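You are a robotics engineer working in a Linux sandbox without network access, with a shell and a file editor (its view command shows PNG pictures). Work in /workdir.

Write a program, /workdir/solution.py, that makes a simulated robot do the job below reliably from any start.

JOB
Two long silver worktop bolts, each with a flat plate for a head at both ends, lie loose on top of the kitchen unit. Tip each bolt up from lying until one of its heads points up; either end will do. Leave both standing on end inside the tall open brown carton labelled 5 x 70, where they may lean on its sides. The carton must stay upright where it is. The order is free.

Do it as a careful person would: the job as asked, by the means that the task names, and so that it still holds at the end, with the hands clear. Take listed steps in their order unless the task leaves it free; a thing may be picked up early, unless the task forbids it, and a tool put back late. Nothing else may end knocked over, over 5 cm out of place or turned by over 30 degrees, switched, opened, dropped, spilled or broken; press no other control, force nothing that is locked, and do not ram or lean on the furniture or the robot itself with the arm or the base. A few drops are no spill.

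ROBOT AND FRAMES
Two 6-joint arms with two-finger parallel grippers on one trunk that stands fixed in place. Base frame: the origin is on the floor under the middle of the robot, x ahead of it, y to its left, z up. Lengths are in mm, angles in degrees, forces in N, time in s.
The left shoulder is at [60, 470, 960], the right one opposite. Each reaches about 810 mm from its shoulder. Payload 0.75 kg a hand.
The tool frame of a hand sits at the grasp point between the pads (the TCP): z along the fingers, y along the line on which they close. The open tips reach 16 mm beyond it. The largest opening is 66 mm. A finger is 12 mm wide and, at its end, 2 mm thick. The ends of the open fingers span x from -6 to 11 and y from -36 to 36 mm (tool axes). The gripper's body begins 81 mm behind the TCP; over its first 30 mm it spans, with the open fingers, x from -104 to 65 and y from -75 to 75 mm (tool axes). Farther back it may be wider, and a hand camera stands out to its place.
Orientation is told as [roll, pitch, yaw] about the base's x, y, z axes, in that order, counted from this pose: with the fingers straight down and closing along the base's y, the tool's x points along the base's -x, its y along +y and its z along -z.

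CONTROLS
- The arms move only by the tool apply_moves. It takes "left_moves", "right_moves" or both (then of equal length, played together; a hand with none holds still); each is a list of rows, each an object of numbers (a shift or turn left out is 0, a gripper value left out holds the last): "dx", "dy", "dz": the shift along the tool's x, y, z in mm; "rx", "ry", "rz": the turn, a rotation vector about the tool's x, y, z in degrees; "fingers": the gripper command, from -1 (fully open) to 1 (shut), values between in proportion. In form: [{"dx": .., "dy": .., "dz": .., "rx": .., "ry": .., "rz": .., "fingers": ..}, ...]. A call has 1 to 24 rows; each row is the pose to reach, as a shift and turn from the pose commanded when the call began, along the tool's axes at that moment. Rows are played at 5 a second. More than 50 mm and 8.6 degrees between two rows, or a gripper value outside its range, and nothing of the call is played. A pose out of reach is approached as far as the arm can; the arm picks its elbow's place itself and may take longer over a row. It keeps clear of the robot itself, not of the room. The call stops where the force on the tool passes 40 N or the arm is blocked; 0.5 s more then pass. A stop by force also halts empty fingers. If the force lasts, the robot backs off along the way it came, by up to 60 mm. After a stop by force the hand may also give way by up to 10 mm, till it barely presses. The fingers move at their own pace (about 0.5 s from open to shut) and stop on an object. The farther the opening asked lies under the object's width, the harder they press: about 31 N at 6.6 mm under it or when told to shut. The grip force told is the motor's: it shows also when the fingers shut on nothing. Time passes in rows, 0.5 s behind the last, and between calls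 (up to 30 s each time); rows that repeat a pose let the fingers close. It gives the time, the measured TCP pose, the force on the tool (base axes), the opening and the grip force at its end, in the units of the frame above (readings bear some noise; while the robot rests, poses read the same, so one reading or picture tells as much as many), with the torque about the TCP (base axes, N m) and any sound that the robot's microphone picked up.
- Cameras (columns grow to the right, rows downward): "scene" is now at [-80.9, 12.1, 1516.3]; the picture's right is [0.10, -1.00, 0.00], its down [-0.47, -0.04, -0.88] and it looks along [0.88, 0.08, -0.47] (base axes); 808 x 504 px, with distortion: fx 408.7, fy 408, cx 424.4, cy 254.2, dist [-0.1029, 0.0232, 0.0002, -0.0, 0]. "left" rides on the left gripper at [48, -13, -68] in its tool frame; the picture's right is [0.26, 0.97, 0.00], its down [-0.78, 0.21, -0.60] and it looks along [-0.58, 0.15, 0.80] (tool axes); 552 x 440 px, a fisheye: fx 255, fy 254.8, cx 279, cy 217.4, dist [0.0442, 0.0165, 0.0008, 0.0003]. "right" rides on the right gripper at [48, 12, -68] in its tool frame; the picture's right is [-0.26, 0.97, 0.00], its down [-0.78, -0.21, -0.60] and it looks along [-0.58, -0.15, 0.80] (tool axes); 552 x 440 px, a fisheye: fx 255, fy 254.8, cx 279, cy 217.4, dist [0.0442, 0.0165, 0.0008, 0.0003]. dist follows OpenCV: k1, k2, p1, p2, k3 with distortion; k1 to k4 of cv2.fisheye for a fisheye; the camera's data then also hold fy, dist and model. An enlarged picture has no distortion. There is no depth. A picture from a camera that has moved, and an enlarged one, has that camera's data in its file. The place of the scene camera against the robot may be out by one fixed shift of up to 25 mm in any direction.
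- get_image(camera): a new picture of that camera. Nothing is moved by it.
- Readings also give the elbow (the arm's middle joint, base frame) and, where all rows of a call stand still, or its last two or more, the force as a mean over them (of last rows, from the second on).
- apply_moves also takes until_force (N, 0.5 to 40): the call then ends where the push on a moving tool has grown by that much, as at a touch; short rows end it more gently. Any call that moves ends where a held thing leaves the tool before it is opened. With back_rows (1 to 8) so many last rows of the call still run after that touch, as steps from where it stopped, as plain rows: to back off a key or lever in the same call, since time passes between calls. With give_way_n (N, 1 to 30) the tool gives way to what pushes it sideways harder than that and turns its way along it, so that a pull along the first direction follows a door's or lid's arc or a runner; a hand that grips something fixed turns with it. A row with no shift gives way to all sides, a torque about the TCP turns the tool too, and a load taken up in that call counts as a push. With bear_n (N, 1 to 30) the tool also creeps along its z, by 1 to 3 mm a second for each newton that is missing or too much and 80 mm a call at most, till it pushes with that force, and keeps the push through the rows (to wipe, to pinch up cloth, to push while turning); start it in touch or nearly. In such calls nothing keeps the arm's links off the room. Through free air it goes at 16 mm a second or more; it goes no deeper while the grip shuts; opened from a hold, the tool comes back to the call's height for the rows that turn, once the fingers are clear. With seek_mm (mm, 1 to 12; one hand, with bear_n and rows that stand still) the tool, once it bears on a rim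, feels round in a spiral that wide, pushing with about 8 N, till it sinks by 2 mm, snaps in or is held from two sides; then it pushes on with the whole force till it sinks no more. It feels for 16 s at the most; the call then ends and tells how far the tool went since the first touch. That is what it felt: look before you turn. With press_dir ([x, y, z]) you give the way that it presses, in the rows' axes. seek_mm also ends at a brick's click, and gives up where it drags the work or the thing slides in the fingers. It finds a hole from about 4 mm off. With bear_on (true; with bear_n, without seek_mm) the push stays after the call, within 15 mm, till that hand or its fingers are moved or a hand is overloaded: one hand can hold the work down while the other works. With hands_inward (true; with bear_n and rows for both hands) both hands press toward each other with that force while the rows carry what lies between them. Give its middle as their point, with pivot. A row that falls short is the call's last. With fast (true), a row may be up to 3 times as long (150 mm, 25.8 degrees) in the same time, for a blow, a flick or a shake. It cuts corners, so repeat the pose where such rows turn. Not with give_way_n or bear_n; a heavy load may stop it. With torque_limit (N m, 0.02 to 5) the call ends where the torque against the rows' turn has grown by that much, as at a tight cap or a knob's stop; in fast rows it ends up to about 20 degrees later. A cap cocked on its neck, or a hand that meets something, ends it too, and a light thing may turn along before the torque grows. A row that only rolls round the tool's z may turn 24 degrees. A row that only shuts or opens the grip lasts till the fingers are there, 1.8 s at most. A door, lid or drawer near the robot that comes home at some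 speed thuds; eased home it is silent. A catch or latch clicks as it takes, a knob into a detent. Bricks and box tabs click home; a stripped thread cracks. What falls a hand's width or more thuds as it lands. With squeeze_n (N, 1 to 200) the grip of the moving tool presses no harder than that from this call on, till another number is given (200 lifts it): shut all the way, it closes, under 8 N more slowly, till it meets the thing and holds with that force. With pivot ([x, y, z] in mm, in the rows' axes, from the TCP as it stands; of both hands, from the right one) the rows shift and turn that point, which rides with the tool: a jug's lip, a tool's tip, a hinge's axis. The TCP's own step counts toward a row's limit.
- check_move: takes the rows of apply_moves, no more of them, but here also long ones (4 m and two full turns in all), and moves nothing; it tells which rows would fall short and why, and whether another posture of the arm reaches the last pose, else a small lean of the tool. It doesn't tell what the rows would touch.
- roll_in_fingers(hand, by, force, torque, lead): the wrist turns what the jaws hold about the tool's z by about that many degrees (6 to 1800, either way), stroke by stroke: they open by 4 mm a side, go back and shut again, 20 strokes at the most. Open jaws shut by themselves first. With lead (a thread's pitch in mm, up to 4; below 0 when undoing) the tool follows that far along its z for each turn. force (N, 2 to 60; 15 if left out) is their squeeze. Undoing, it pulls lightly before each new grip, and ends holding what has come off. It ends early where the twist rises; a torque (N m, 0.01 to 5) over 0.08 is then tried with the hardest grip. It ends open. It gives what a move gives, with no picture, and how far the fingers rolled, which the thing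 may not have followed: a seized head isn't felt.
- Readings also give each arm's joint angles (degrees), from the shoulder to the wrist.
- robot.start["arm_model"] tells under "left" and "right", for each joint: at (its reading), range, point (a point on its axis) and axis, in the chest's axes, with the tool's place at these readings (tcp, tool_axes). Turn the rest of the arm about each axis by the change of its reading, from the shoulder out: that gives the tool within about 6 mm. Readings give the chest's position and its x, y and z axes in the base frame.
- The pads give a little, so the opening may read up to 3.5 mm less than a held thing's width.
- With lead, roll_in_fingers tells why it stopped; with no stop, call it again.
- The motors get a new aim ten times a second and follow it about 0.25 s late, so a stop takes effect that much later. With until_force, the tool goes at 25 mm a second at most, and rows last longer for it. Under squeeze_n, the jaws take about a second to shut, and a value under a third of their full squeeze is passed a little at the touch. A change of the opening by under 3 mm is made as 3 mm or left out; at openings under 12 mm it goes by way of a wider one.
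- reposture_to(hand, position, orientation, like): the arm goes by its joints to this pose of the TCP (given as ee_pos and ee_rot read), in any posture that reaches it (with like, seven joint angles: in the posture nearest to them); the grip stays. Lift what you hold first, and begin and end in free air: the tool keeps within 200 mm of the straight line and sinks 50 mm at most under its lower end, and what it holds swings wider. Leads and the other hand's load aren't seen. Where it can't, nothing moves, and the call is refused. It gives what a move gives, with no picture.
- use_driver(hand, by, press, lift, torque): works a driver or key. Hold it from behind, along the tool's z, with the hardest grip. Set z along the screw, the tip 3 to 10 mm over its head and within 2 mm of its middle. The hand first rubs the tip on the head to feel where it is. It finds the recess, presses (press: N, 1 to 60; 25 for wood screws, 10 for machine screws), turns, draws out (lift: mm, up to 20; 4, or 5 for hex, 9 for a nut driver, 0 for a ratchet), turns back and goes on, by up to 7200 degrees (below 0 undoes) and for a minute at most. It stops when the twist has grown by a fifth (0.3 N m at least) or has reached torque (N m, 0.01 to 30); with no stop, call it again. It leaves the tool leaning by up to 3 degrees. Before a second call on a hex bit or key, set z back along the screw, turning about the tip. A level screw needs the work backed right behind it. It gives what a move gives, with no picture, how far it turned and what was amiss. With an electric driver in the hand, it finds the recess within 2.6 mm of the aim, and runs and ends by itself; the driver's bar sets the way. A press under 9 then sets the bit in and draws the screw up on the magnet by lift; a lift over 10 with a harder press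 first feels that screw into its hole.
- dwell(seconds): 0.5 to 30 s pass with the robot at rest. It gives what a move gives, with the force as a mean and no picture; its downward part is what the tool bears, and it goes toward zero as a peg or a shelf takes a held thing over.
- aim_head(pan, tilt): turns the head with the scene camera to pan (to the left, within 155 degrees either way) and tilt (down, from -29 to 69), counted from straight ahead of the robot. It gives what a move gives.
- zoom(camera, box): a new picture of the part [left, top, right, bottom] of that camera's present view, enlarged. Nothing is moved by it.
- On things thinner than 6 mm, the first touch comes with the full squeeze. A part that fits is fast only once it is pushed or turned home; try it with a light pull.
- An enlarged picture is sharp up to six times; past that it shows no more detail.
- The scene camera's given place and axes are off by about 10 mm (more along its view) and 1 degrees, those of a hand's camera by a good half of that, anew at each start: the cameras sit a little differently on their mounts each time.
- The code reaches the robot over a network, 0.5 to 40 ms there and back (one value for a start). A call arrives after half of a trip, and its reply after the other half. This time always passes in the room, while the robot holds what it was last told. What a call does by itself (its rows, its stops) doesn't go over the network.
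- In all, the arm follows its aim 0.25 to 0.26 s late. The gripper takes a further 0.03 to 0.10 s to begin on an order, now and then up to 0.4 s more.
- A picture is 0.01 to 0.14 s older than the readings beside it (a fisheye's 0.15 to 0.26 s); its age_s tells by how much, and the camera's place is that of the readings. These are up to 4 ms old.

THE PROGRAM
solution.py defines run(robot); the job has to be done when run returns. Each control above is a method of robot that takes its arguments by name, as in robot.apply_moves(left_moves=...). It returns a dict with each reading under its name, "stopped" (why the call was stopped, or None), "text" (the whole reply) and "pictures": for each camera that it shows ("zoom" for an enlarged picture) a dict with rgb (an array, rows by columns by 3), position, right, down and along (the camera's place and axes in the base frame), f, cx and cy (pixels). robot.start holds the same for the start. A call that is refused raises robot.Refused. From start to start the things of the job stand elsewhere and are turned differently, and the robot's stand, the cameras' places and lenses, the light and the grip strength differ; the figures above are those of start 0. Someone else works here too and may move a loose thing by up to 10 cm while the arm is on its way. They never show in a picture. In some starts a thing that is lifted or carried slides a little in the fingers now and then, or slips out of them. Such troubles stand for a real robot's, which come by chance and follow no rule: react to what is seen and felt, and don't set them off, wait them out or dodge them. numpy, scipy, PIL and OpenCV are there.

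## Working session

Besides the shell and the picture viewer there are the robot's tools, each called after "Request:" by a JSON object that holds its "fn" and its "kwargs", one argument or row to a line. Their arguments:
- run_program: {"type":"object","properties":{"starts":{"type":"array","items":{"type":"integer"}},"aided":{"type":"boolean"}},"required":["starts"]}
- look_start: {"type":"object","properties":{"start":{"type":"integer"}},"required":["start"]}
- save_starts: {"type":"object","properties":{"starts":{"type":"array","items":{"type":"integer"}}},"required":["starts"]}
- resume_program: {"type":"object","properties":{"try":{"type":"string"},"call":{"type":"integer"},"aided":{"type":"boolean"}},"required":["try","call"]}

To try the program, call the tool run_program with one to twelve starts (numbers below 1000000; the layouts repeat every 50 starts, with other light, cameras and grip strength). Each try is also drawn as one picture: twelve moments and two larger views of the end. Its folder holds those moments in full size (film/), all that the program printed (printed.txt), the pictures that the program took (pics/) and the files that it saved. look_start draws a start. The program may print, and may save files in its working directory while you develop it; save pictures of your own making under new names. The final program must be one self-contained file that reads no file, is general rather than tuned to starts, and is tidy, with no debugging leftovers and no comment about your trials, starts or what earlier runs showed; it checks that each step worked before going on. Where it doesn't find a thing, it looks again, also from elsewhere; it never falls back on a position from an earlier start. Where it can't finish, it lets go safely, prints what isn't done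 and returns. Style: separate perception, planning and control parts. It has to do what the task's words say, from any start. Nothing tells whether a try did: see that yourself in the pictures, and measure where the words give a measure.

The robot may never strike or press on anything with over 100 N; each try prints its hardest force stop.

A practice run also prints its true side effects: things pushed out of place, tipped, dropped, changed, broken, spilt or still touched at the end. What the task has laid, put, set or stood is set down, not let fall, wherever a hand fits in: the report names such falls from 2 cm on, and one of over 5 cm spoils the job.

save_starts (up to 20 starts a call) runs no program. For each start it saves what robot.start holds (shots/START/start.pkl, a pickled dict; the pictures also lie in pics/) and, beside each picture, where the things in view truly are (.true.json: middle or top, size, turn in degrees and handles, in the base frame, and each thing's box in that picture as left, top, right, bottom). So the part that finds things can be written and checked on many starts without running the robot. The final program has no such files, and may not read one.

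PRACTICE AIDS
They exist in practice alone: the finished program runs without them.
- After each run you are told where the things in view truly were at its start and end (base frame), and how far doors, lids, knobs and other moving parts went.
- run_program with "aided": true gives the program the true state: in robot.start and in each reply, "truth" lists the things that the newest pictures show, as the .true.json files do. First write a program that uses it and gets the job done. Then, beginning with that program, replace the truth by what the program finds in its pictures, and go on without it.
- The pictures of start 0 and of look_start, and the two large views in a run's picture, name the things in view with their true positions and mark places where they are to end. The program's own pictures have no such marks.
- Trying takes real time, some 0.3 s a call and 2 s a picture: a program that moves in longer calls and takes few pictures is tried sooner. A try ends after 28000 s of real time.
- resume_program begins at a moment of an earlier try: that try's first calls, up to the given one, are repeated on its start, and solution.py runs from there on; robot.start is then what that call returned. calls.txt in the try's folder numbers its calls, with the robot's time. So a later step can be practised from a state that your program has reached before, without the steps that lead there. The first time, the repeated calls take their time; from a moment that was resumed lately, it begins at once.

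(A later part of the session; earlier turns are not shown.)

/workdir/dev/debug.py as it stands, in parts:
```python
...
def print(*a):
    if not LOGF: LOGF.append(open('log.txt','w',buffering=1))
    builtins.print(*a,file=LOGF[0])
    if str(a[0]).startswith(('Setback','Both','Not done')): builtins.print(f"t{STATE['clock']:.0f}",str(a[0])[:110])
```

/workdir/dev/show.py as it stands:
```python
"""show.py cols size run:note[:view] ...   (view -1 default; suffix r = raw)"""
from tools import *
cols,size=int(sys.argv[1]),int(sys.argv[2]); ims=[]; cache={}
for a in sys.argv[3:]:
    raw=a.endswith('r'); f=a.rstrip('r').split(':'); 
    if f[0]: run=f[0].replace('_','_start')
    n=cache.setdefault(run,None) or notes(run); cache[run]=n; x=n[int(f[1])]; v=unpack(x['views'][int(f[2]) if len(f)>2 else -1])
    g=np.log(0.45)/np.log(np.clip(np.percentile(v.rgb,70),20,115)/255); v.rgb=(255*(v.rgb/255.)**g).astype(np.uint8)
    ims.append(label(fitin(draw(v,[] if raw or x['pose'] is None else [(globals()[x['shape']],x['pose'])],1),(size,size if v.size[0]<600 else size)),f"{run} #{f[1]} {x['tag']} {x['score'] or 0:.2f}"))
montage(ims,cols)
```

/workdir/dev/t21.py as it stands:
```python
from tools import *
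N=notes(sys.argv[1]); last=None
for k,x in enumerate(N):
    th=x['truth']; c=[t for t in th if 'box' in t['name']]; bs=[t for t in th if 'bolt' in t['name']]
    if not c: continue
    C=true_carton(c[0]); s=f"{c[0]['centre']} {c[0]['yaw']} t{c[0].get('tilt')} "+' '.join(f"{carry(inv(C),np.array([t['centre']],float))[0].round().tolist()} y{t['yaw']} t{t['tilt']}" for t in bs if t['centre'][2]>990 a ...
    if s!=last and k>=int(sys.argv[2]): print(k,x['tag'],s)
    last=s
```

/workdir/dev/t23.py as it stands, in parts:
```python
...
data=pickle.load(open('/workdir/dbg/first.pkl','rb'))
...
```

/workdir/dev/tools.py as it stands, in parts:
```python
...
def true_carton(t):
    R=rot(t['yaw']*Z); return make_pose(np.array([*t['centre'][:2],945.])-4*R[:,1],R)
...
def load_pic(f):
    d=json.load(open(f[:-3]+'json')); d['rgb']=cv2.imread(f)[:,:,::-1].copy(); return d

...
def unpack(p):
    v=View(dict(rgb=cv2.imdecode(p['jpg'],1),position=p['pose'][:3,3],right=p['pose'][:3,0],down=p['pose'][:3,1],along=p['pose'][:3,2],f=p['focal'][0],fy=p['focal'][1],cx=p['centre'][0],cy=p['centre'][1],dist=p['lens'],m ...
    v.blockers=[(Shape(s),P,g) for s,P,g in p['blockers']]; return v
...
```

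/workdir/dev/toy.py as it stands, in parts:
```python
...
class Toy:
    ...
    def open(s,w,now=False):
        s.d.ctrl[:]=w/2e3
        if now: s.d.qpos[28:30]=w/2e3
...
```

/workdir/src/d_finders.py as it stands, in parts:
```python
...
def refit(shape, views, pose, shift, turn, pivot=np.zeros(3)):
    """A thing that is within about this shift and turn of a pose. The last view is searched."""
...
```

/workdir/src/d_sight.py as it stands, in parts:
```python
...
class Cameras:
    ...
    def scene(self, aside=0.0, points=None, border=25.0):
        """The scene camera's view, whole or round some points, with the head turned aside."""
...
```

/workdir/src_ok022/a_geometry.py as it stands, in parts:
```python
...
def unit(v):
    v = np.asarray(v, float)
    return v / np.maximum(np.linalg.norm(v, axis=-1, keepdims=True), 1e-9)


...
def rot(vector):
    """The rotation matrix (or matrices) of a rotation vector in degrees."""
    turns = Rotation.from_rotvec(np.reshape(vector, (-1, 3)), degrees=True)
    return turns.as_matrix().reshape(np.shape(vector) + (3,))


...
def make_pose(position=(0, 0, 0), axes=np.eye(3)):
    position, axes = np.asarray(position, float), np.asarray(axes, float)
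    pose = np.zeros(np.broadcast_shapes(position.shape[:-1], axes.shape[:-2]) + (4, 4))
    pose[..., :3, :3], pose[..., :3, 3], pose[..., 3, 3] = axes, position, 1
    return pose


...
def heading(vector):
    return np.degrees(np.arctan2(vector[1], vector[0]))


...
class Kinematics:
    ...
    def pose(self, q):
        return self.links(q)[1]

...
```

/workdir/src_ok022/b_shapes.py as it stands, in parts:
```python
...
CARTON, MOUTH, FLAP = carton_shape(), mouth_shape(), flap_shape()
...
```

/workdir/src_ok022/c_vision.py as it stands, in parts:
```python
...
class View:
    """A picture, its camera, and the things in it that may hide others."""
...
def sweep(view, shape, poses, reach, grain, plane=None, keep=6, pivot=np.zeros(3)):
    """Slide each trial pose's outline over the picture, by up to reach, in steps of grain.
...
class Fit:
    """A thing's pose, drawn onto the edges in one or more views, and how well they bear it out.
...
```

View /workdir/dbg/m.png

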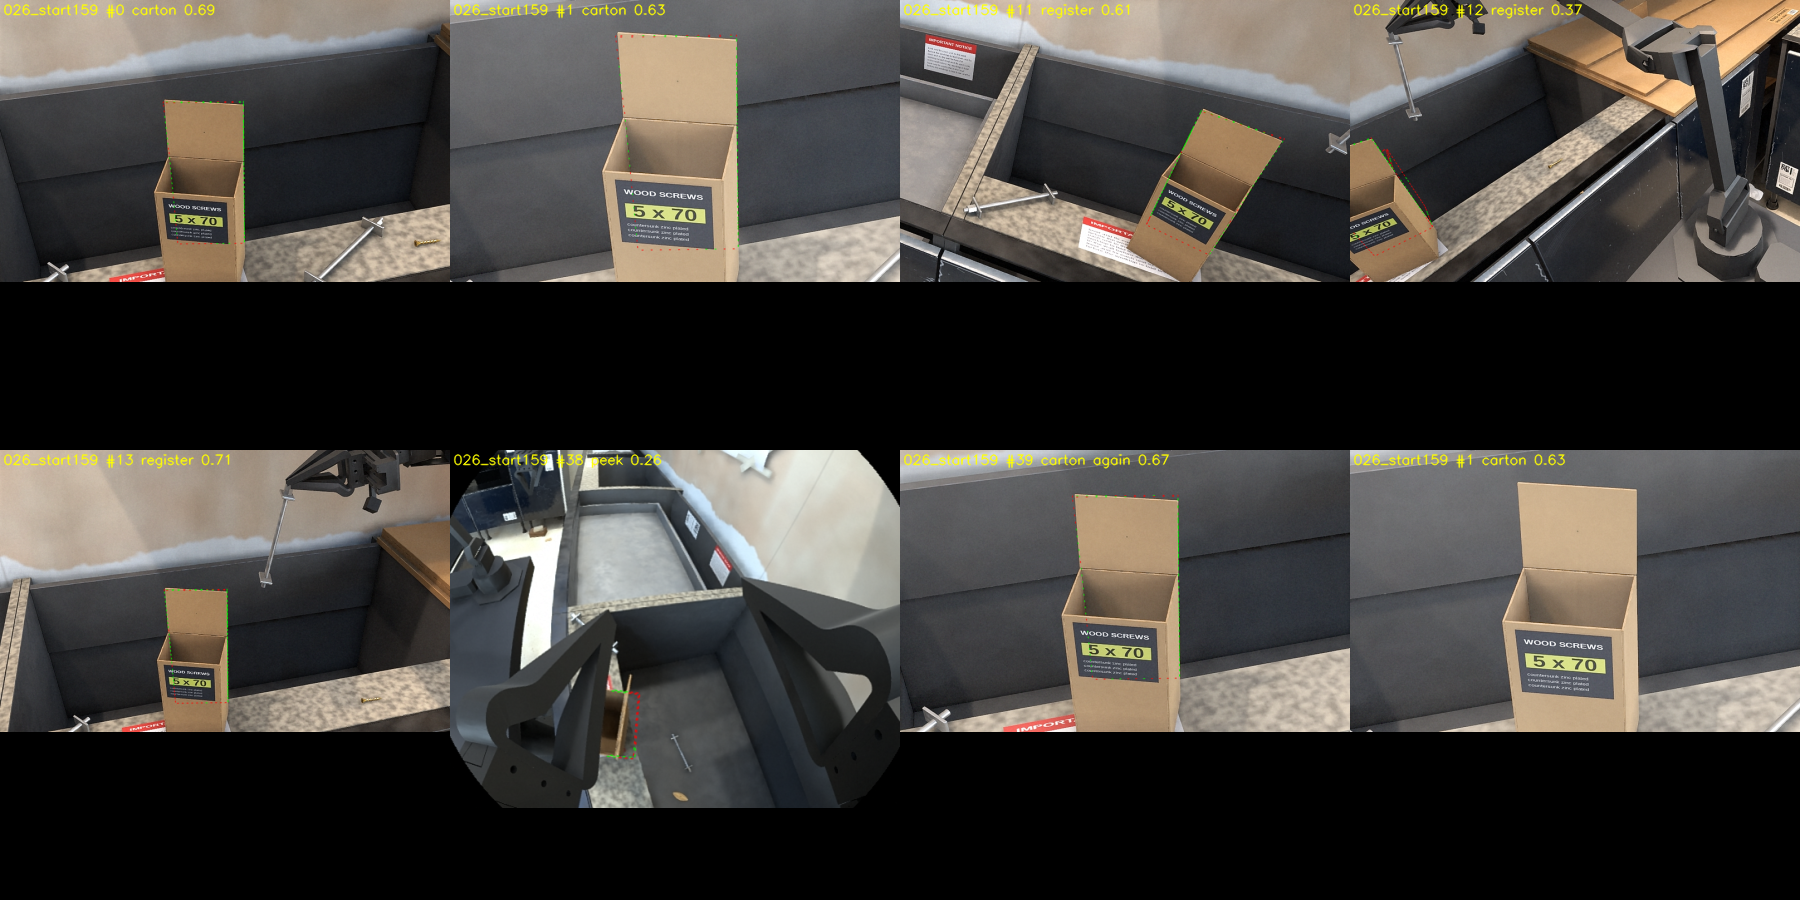

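```bash
cd /workdir/dev && ls ../runs/026_start159/pics | head -5; cat > t52.py <<'EOF'
from tools import *
D=pickle.load(open('../runs/026_start159/data.pkl','rb')); N=D['notes']; T=true_carton([t for t in D['truth'] if 'box' in t['name']][0])
print('true',T[:3,3],heading(T[:3,0]))
f=sorted(glob.glob('../runs/026_start159/pics/*scene.png'))
for p in f[:3]:
    v=View(load_pic(p)); t0=time.time()
    seeds = [make_pose([x, y, 930], rot(yaw * Z)) for x in (300, 440, 580) for y in range(-450, 451, 150) for yaw in range(0, 360, 15)]
    fits = [Fit(CARTON, [v], pose, [40, 40, 40, 1, 1, 10], reaches=(3, 2, 1.5, 1, 1)) for pose in sweep(v, CARTON, seeds, 85, 3.5, Z, 16)]
    print(p,time.time()-t0)
    for x in sorted(fits,key=lambda x:-x.support)[:6]: print('  ',x.pose[:3,3],round(heading(x.pose[:3,0])),round(x.score,2),x.count,round(x.support))
for k in (0,1):
    v=unpack(N[k]['views'][0]); P=N[k]['pose']; print(k,P[:3,3],heading(P[:3,0]))
    x=refit(CARTON,[v],T,35,3); print(' true refit',x.pose[:3,3],round(heading(x.pose[:3,0])),round(x.score,2),x.count,round(x.support))
    place=P[:3,3]; sight = unit(place + 70 * Z - v.eye)
    seeds = [make_pose(place + depth * sight, rot(yaw * Z)) for yaw in range(0, 360, 6) for depth in (-90, -45, 0, 45)]
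    for s in sweep(v, CARTON, seeds, 90, 1.8, None, 16):
        x=Fit(CARTON,[v],s,[40,40,40,1,1,10]); print('  ',x.pose[:3,3],round(heading(x.pose[:3,0])),round(x.score,2),x.count,round(x.support))
EOF
python t52.py
```

```text
000_left.json
000_left.png
000_right.json
000_right.png
000_scene.json
true [ 440.3 -103.6  945. ] -111.00000000000001
../runs/026_start159/pics/000_scene.png 0.850022554397583
   [ 491.3 -137.7  965.2] 74 0.77 140 72
   [ 438.2 -117.4  943.9] -120 0.57 232 68
   [ 554.8 -165.2  938.6] -16 0.55 232 63
   [ 542.8 -151.6  931.8] 74 0.7 140 62
   [ 538.2 -160.6  923.4] -16 0.51 232 53
   [ 489.8 -133.5  964.4] 84 0.63 140 51
../runs/026_start159/pics/002_scene.png 0.816046953201294
   [ 554.6 -178.2  937.8] -19 0.57 232 67
   [ 440.6 -124.7  941.6] -119 0.55 232 64
   [ 448.  -127.6  937.7] -108 0.52 232 57
   [ 513.6 -151.3  943. ] 66 0.55 149 42
   [ 518.5 -149.3  939.6] 72 0.56 140 42
   [ 561.6 -243.8  914. ] 161 0.46 207 38
../runs/026_start159/pics/004_scene.png 0.8612585067749023
   [ 426.  -119.2  957.8] -105 0.6 232 74
   [ 493.5 -136.2  964.6] 75 0.74 140 67
   [ 439.2 -116.3  946.3] -120 0.56 232 66
   [ 560.7 -163.5  937.8] -15 0.55 232 64
   [ 549.3 -150.3  929.6] 75 0.7 140 62
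   [ 546.6 -159.9  919.6] -14 0.5 232 52
0 [ 490.9 -136.   967.3] 75.62872780374582
 true refit [ 415.8 -113.2  966.5] -113 0.87 211 127
   [ 416.7 -113.4  965.7] -113 0.82 211 117
   [ 374.3 -103.1  990.5] -112 0.47 202 40
   [ 490.4 -135.9  966.6] 76 0.69 140 61
   [ 490.5 -134.4  966.1] 79 0.6 111 38
   [ 510.7 -140.9  952.7] 76 0.65 140 55
   [ 418.  -117.8 1007. ] 76 0.63 140 52
   [ 420.  -118.   958.5] -104 0.47 212 41
   [ 449.1 -125.6  988.2] 76 0.62 140 51
   [ 487.2 -130.5  894.1] -114 0.45 214 36
   [ 464.9 -125.1  917.6] -114 0.52 214 51
   [ 420.3 -118.5 1036.9] 76 0.55 140 40
   [ 447.9 -131.4  931.6] 159 0.43 168 26
   [ 498.4 -148.2  975.1] -15 0.5 232 51
   [ 438.2 -118.8  951.3] -113 0.56 216 61
   [ 488.9 -131.7  976.4] 84 0.56 140 41
   [ 490.9 -136.1  993.8] 76 0.58 140 45
1 [ 489.9 -135.8  967.2] 75.70239478373739
 true refit [ 415.3 -113.2  966.7] -113 0.89 201 125
   [ 415.8 -113.4  961. ] -113 0.51 198 47
   [ 387.1 -105.9  976.8] -113 0.41 193 26
   [ 489.7 -135.8  966.4] 76 0.62 140 51
   [ 488.2 -131.6  967. ] 84 0.51 140 35
   [ 523.4 -144.2  944.3] 76 0.57 140 43
   [ 467.2 -125.6  915.4] -114 0.45 202 34
   [ 489.7 -131.9  974.9] 84 0.51 140 34
   [ 417.5 -117.8 1007.9] 76 0.61 134 47
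   [ 448.4 -125.5  989. ] 76 0.57 140 43
   [ 421.4 -118.4  956.5] -102 0.35 187 12
   [ 464.5 -125.   928.7] -114 0.47 207 40
   [ 499.5 -144.5  892.7] 160 0.37 166 15
   [ 478.5 -128.4  902.9] -114 0.4 202 24
   [ 492.5 -142.   897.3] -23 0.34 206 13
   [ 505.2 -124.8  977.7] 173 0.31 143 5
   [ 488.6 -135.7  998.6] 76 0.61 113 41
```

```bash
cd /workdir/dev && grep -c "not to be seen from above" ../runs/0[12]*/log.txt | grep -v ":0"; grep -h " register " ../runs/02[2-5]*/log.txt | awk '{print substr($5,1,3)}' | sort | uniq -c | tr '\n' ' '; echo; sed -n '/^#3[6-9]/,$p' ../runs/026_start153/log.txt | cut -c1-140 | head -70
```

```text
../runs/026_start159/log.txt:2
     19 0.2      13 0.3       3 0.4       2 0.5      18 0.6     301 0.7     939 0.8 
#36 c102 t141 standing 0.74 n101 
    support 52 foot 1.6
   vs truth: centre [ 0.7 -0.4 -0. ] tilt 80.5 96
#37 c105 t150 carton again 0.81 n182 [ 0.   0.   0.1  0.8 -0.6  0. ]
#38 c107 t152 lying 0.74 n177 
pick right -1 -1.88 [-0.  0.  9.]
#39 c110 t169 before hand 0.64 n354 [ 6.7  7.2  1.9 -0.7 -1.8 -1.3]
#40 c112 t172 still lying 0.75 n177 
#41 c115 t174 before hand 0.67 n160 [-2.2  0.2 -0.   0.1  0.5 -0.1]
#42 c119 t178 before hand 0.68 n151 [ 0.3 -0.3 -0.1 -0.   0.3 -0.1]
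#43 c123 t182 before hand 0.64 n132 [ 2.5  0.3  1.   0.3  0.1 -0.7]
pinch miss: out, up, aside [ 0.  -1.8 -1.5] 
opening 4.8
#44 c127 t189 in hand 0.72 n133 [ -1.4 -10.4   0.2   4.3   0.1  -7. ]
held [-2.3  0.2 -1.7 -1.4  0.3  0.2]
deliver right -inf -1.43
#45 c131 t199 in hand 0.77 n120 [-87.5  -2.   36.2   1.1 -85.4  -1.9]
held [ -1.    0.2 -21.   -1.1 -85.1  -1. ]
Setback: the bolt has slid in the fingers.
#46 c133 t202 carton again 0.82 n182 [ 0.  -0.  -0.1  0.8 -0.6  0. ]
deliver right -inf -1.43
#47 c138 t214 in hand 0.73 n122 [ 0.2  2.1 -0.1 -1.4  0.1 -0.8]
held [ -0.8   0.2 -21.    0.2 -85.1   0.1]
#48 c141 t220 before hand 0.28 n336 [ 7.6 -4.6 -2.9  2.8  0.8 -1.1]
Setback: the bolt is not where it was.
#49 c143 t223 carton again 0.81 n182 [ 0.   0.  -0.   0.8 -0.6 -0.1]
deliver right -inf -1.43
#50 c146 t232 in hand 0.73 n122 [ 0.2  1.9 -0.2 -1.2  0.1 -0.8]
held [ -0.8   0.2 -21.    0.2 -85.1  -0.1]
#51 c149 t238 before hand 0.27 n348 [ 7.7 -2.  -4.2  3.5 -0.5 -2.7]
Setback: the bolt is not where it was.
#52 c151 t241 carton again 0.80 n182 [-0.1  0.   0.   0.8 -0.6  0. ]
deliver right -inf -1.43
#53 c154 t250 in hand 0.73 n122 [ 0.1  1.6 -0.  -1.   0.1 -0.8]
held [ -0.9   0.2 -21.    0.1 -85.1  -0.3]
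#54 c157 t256 before hand 0.26 n335 [ 8.7 -3.3  0.   4.5 -0.5 -2.2]
Setback: the bolt is not where it was.
#55 c159 t259 carton again 0.81 n182 [-0.  -0.   0.1  0.8 -0.6 -0. ]
deliver right -inf -1.43
Setback: the bolt had to be laid down again.
#56 c170 t294 carton again 0.81 n182 [-0.1 -0.   0.1  0.8 -0.6  0.1]
#57 c174 t298 lying 0.43 n133 
#58 c178 t301 lying 0.76 n178 
pick right -1 -1.79 [-0.  0.  9.]
#59 c181 t319 before hand 0.62 n342 [-5.8  0.3  0.8  0.8  1.1 -1.5]
#60 c183 t322 still lying 0.76 n178 
#61 c186 t325 before hand 0.63 n172 [ 2.1 -1.1  1.2 -1.  -0.8  0.1]
#62 c189 t327 before hand 0.65 n150 [ 1.  -0.  -0.2 -0.2 -0.2 -0.2]
#63 c193 t331 before hand 0.62 n132 [ 2.5  0.   1.  -0.1 -0.5 -0.5]
pinch miss: out, up, aside [ 0.1 -1.1 -0. ] 
opening 4.8
#64 c197 t337 in hand 0.71 n129 [-1.1 -9.1  0.2  2.6 -0.1 -7.2]
held [-2.4 -0.1 -1.1  1.3 -0.3  0.2]
deliver right -inf -1.43
#65 c201 t347 in hand 0.77 n120 [-88.   -2.7  35.4   2.6 -85.2   0.5]
held [ -1.8   0.3 -20.5  -1.4 -85.5  -1.5]
Setback: the bolt has slid in the fingers.
#66 c203 t349 carton again 0.82 n182 [ 0.1 -0.  -0.1  0.8 -0.6 -0. ]
deliver right -inf -1.43
#67 c207 t359 in hand 0.67 n122 [ 0.6  2.9 -0.3 -1.8  0.2 -1.2]
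held [ -1.3   0.3 -20.7   0.5 -85.3  -0.2]
#68 c210 t365 before hand 0.28 n348 [  9.9 -10.7  -1.2  -3.8  -0.9   3.6]
Setback: the bolt is not where it was.
#69 c212 t368 carton again 0.81 n182 [ 0.1  0.  -0.1  0.8 -0.6 -0. ]
deliver right -inf -1.43
#70 c215 t376 in hand 0.66 n124 [ 0.7  3.1 -0.5 -1.9  0.2 -1.3]
held [ -1.2   0.4 -20.7   0.6 -85.3  -0.1]
#71 c218 t383 before hand 0.28 n340 [  9.2 -10.3  -1.5  -3.2   0.7   3.6]
Setback: the bolt is not where it was.
#72 c220 t386 carton again 0.81 n182 [-0.   0.  -0.   0.8 -0.6 -0. ]
```

```bash
cd /workdir/dev && python show.py 4 450 026_153:44:0 :45:0 :45:1 :45:1r :47:0r :48:0 :65:0r :65:1 && python t21.py 026_start153 0 | tail -32 | cut -c1-150; grep -h "in hand" ../runs/02[1-6]*/log.txt | tr -d '[]' | awk '{s=$12; if (s<0) s=-s; if (s>16) print}' | head -30
```

```text
0 carton [373.0, 48.0, 1047.0] 159.0 t0 
17 in hand [373.0, 48.0, 1047.0] 159.0 t0 [21.0, -83.0, 235.0] y110.0 t86
18 register [373.0, 48.0, 1047.0] 159.0 t0 [21.0, -83.0, 235.0] y111.0 t86
22 in hand [373.0, 48.0, 1047.0] 159.0 t0 [-2.0, 0.0, 237.0] y-100.0 t91
23 register [373.0, 48.0, 1047.0] 159.0 t0 [-2.0, 0.0, 239.0] y-87.0 t91
27 register [373.0, 48.0, 1047.0] 159.0 t0 [2.0, 2.0, 174.0] y-140.0 t90
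31 register [373.0, 48.0, 1047.0] 159.0 t0 [-10.0, -3.0, 79.0] y-144.0 t93
35 peek [373.0, 48.0, 1047.0] 159.0 t0 [-15.0, -8.0, 76.0] y-148.0 t96
#58 c168 t242 in hand 0.61 n127 -15.7  -3.1  21.1   7.9 -20.8   2.6
#45 c131 t199 in hand 0.77 n120 -87.5  -2.   36.2   1.1 -85.4  -1.9
#65 c201 t347 in hand 0.77 n120 -88.   -2.7  35.4   2.6 -85.2   0.5
```

View /workdir/dbg/m.png

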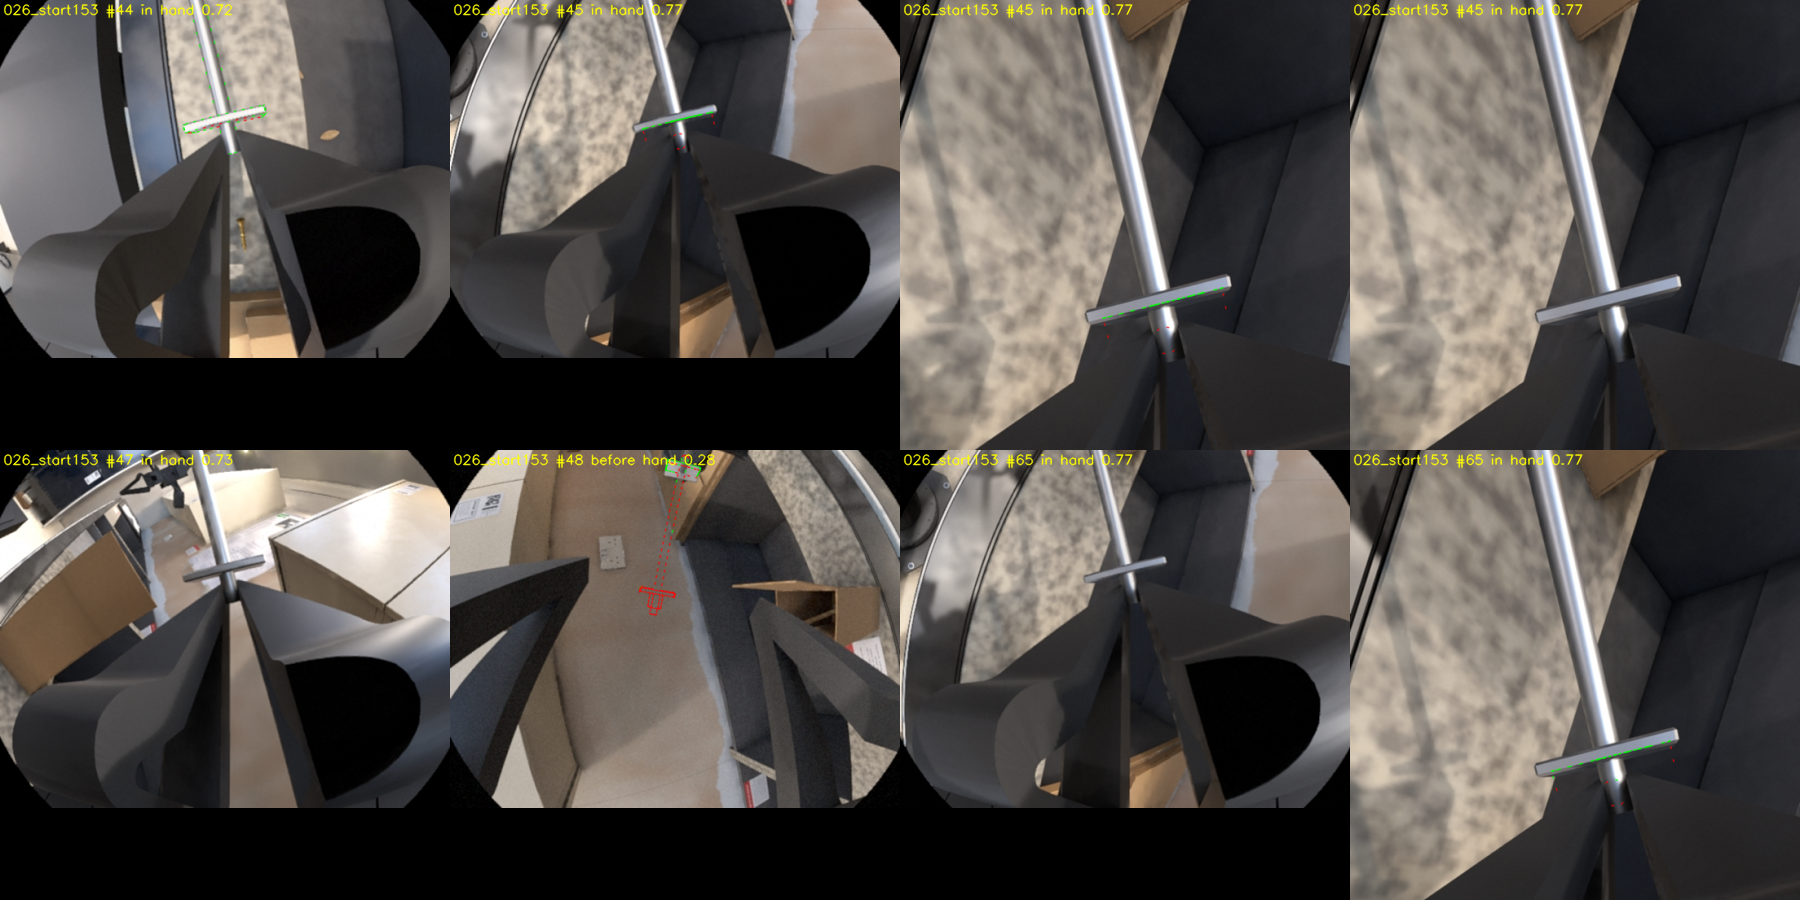

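```bash
cd /workdir; wc -l src/*.py; ls dev runs | head -150
```

```text
  157 src/a_geometry.py
  191 src/b_shapes.py
  238 src/c_vision.py
  226 src/d_finders.py
  239 src/d_sight.py
  401 src/e_planning.py
  145 src/f_control.py
  422 src/h_job.py
 2019 total
dev:
base0.py
brief.sh
cf.pkl
debug.py
ed.py
exp1.py
exp2.py
exp3.py
exp4.py
exp4run.py
exp5run.py
exp6run.py
firsts.pkl
force_lay.py
kin0.py
lib0.py
mont.py
peeks.py
show.py
states.pkl
t1.py
t10.py
t11.py
t12.py
t13.py
t13b.py
t14.py
t15.py
t16.py
t17.py
t18.py
t19.py
t2.py
t20.py
t21.py
t22.py
t23.py
t24.py
t25.py
t26.py
t27.py
t28.py
t29.py
t3.py
t30.py
t31.py
t32.py
t33.py
t34.py
t35.sh
t36.py
t37.py
t38.py
t39.py
t4.py
t40.py
t41.py
t42.py
t43.py
t44.py
t5.py
t50.py
t51.py
t52.py
t6.py
t6b.py
t7.py
t8.py
t9.py
t9b.py
t9c.py
tools.py
toy.py
trace.py

runs:
002_start1
004_start4
005_start4
006_start4
007_start0
007_start1
007_start3
007_start6
007_start7
007_start8
008_start10
008_start11
008_start12
008_start13
008_start2
008_start5
008_start56
008_start9
009_start2
009_start9
010_start2
010_start4
011_start0
011_start1
011_start3
011_start5
012_start0
012_start2
012_start3
012_start4
012_start5
012_start6
013_start10
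013_start11
013_start12
013_start13
013_start14
013_start7
013_start8
013_start9
014_start10
014_start11
014_start17
014_start22
014_start27
014_start8
015_start15
015_start16
015_start18
015_start19
015_start20
015_start21
015_start23
015_start24
015_start25
015_start61
016_start26
016_start28
016_start68
016_start74
017_start26
017_start28
017_start68
017_start74
018_start29
018_start50
018_start51
018_start52
018_start53
018_start54
018_start55
018_start56
018_start57
```

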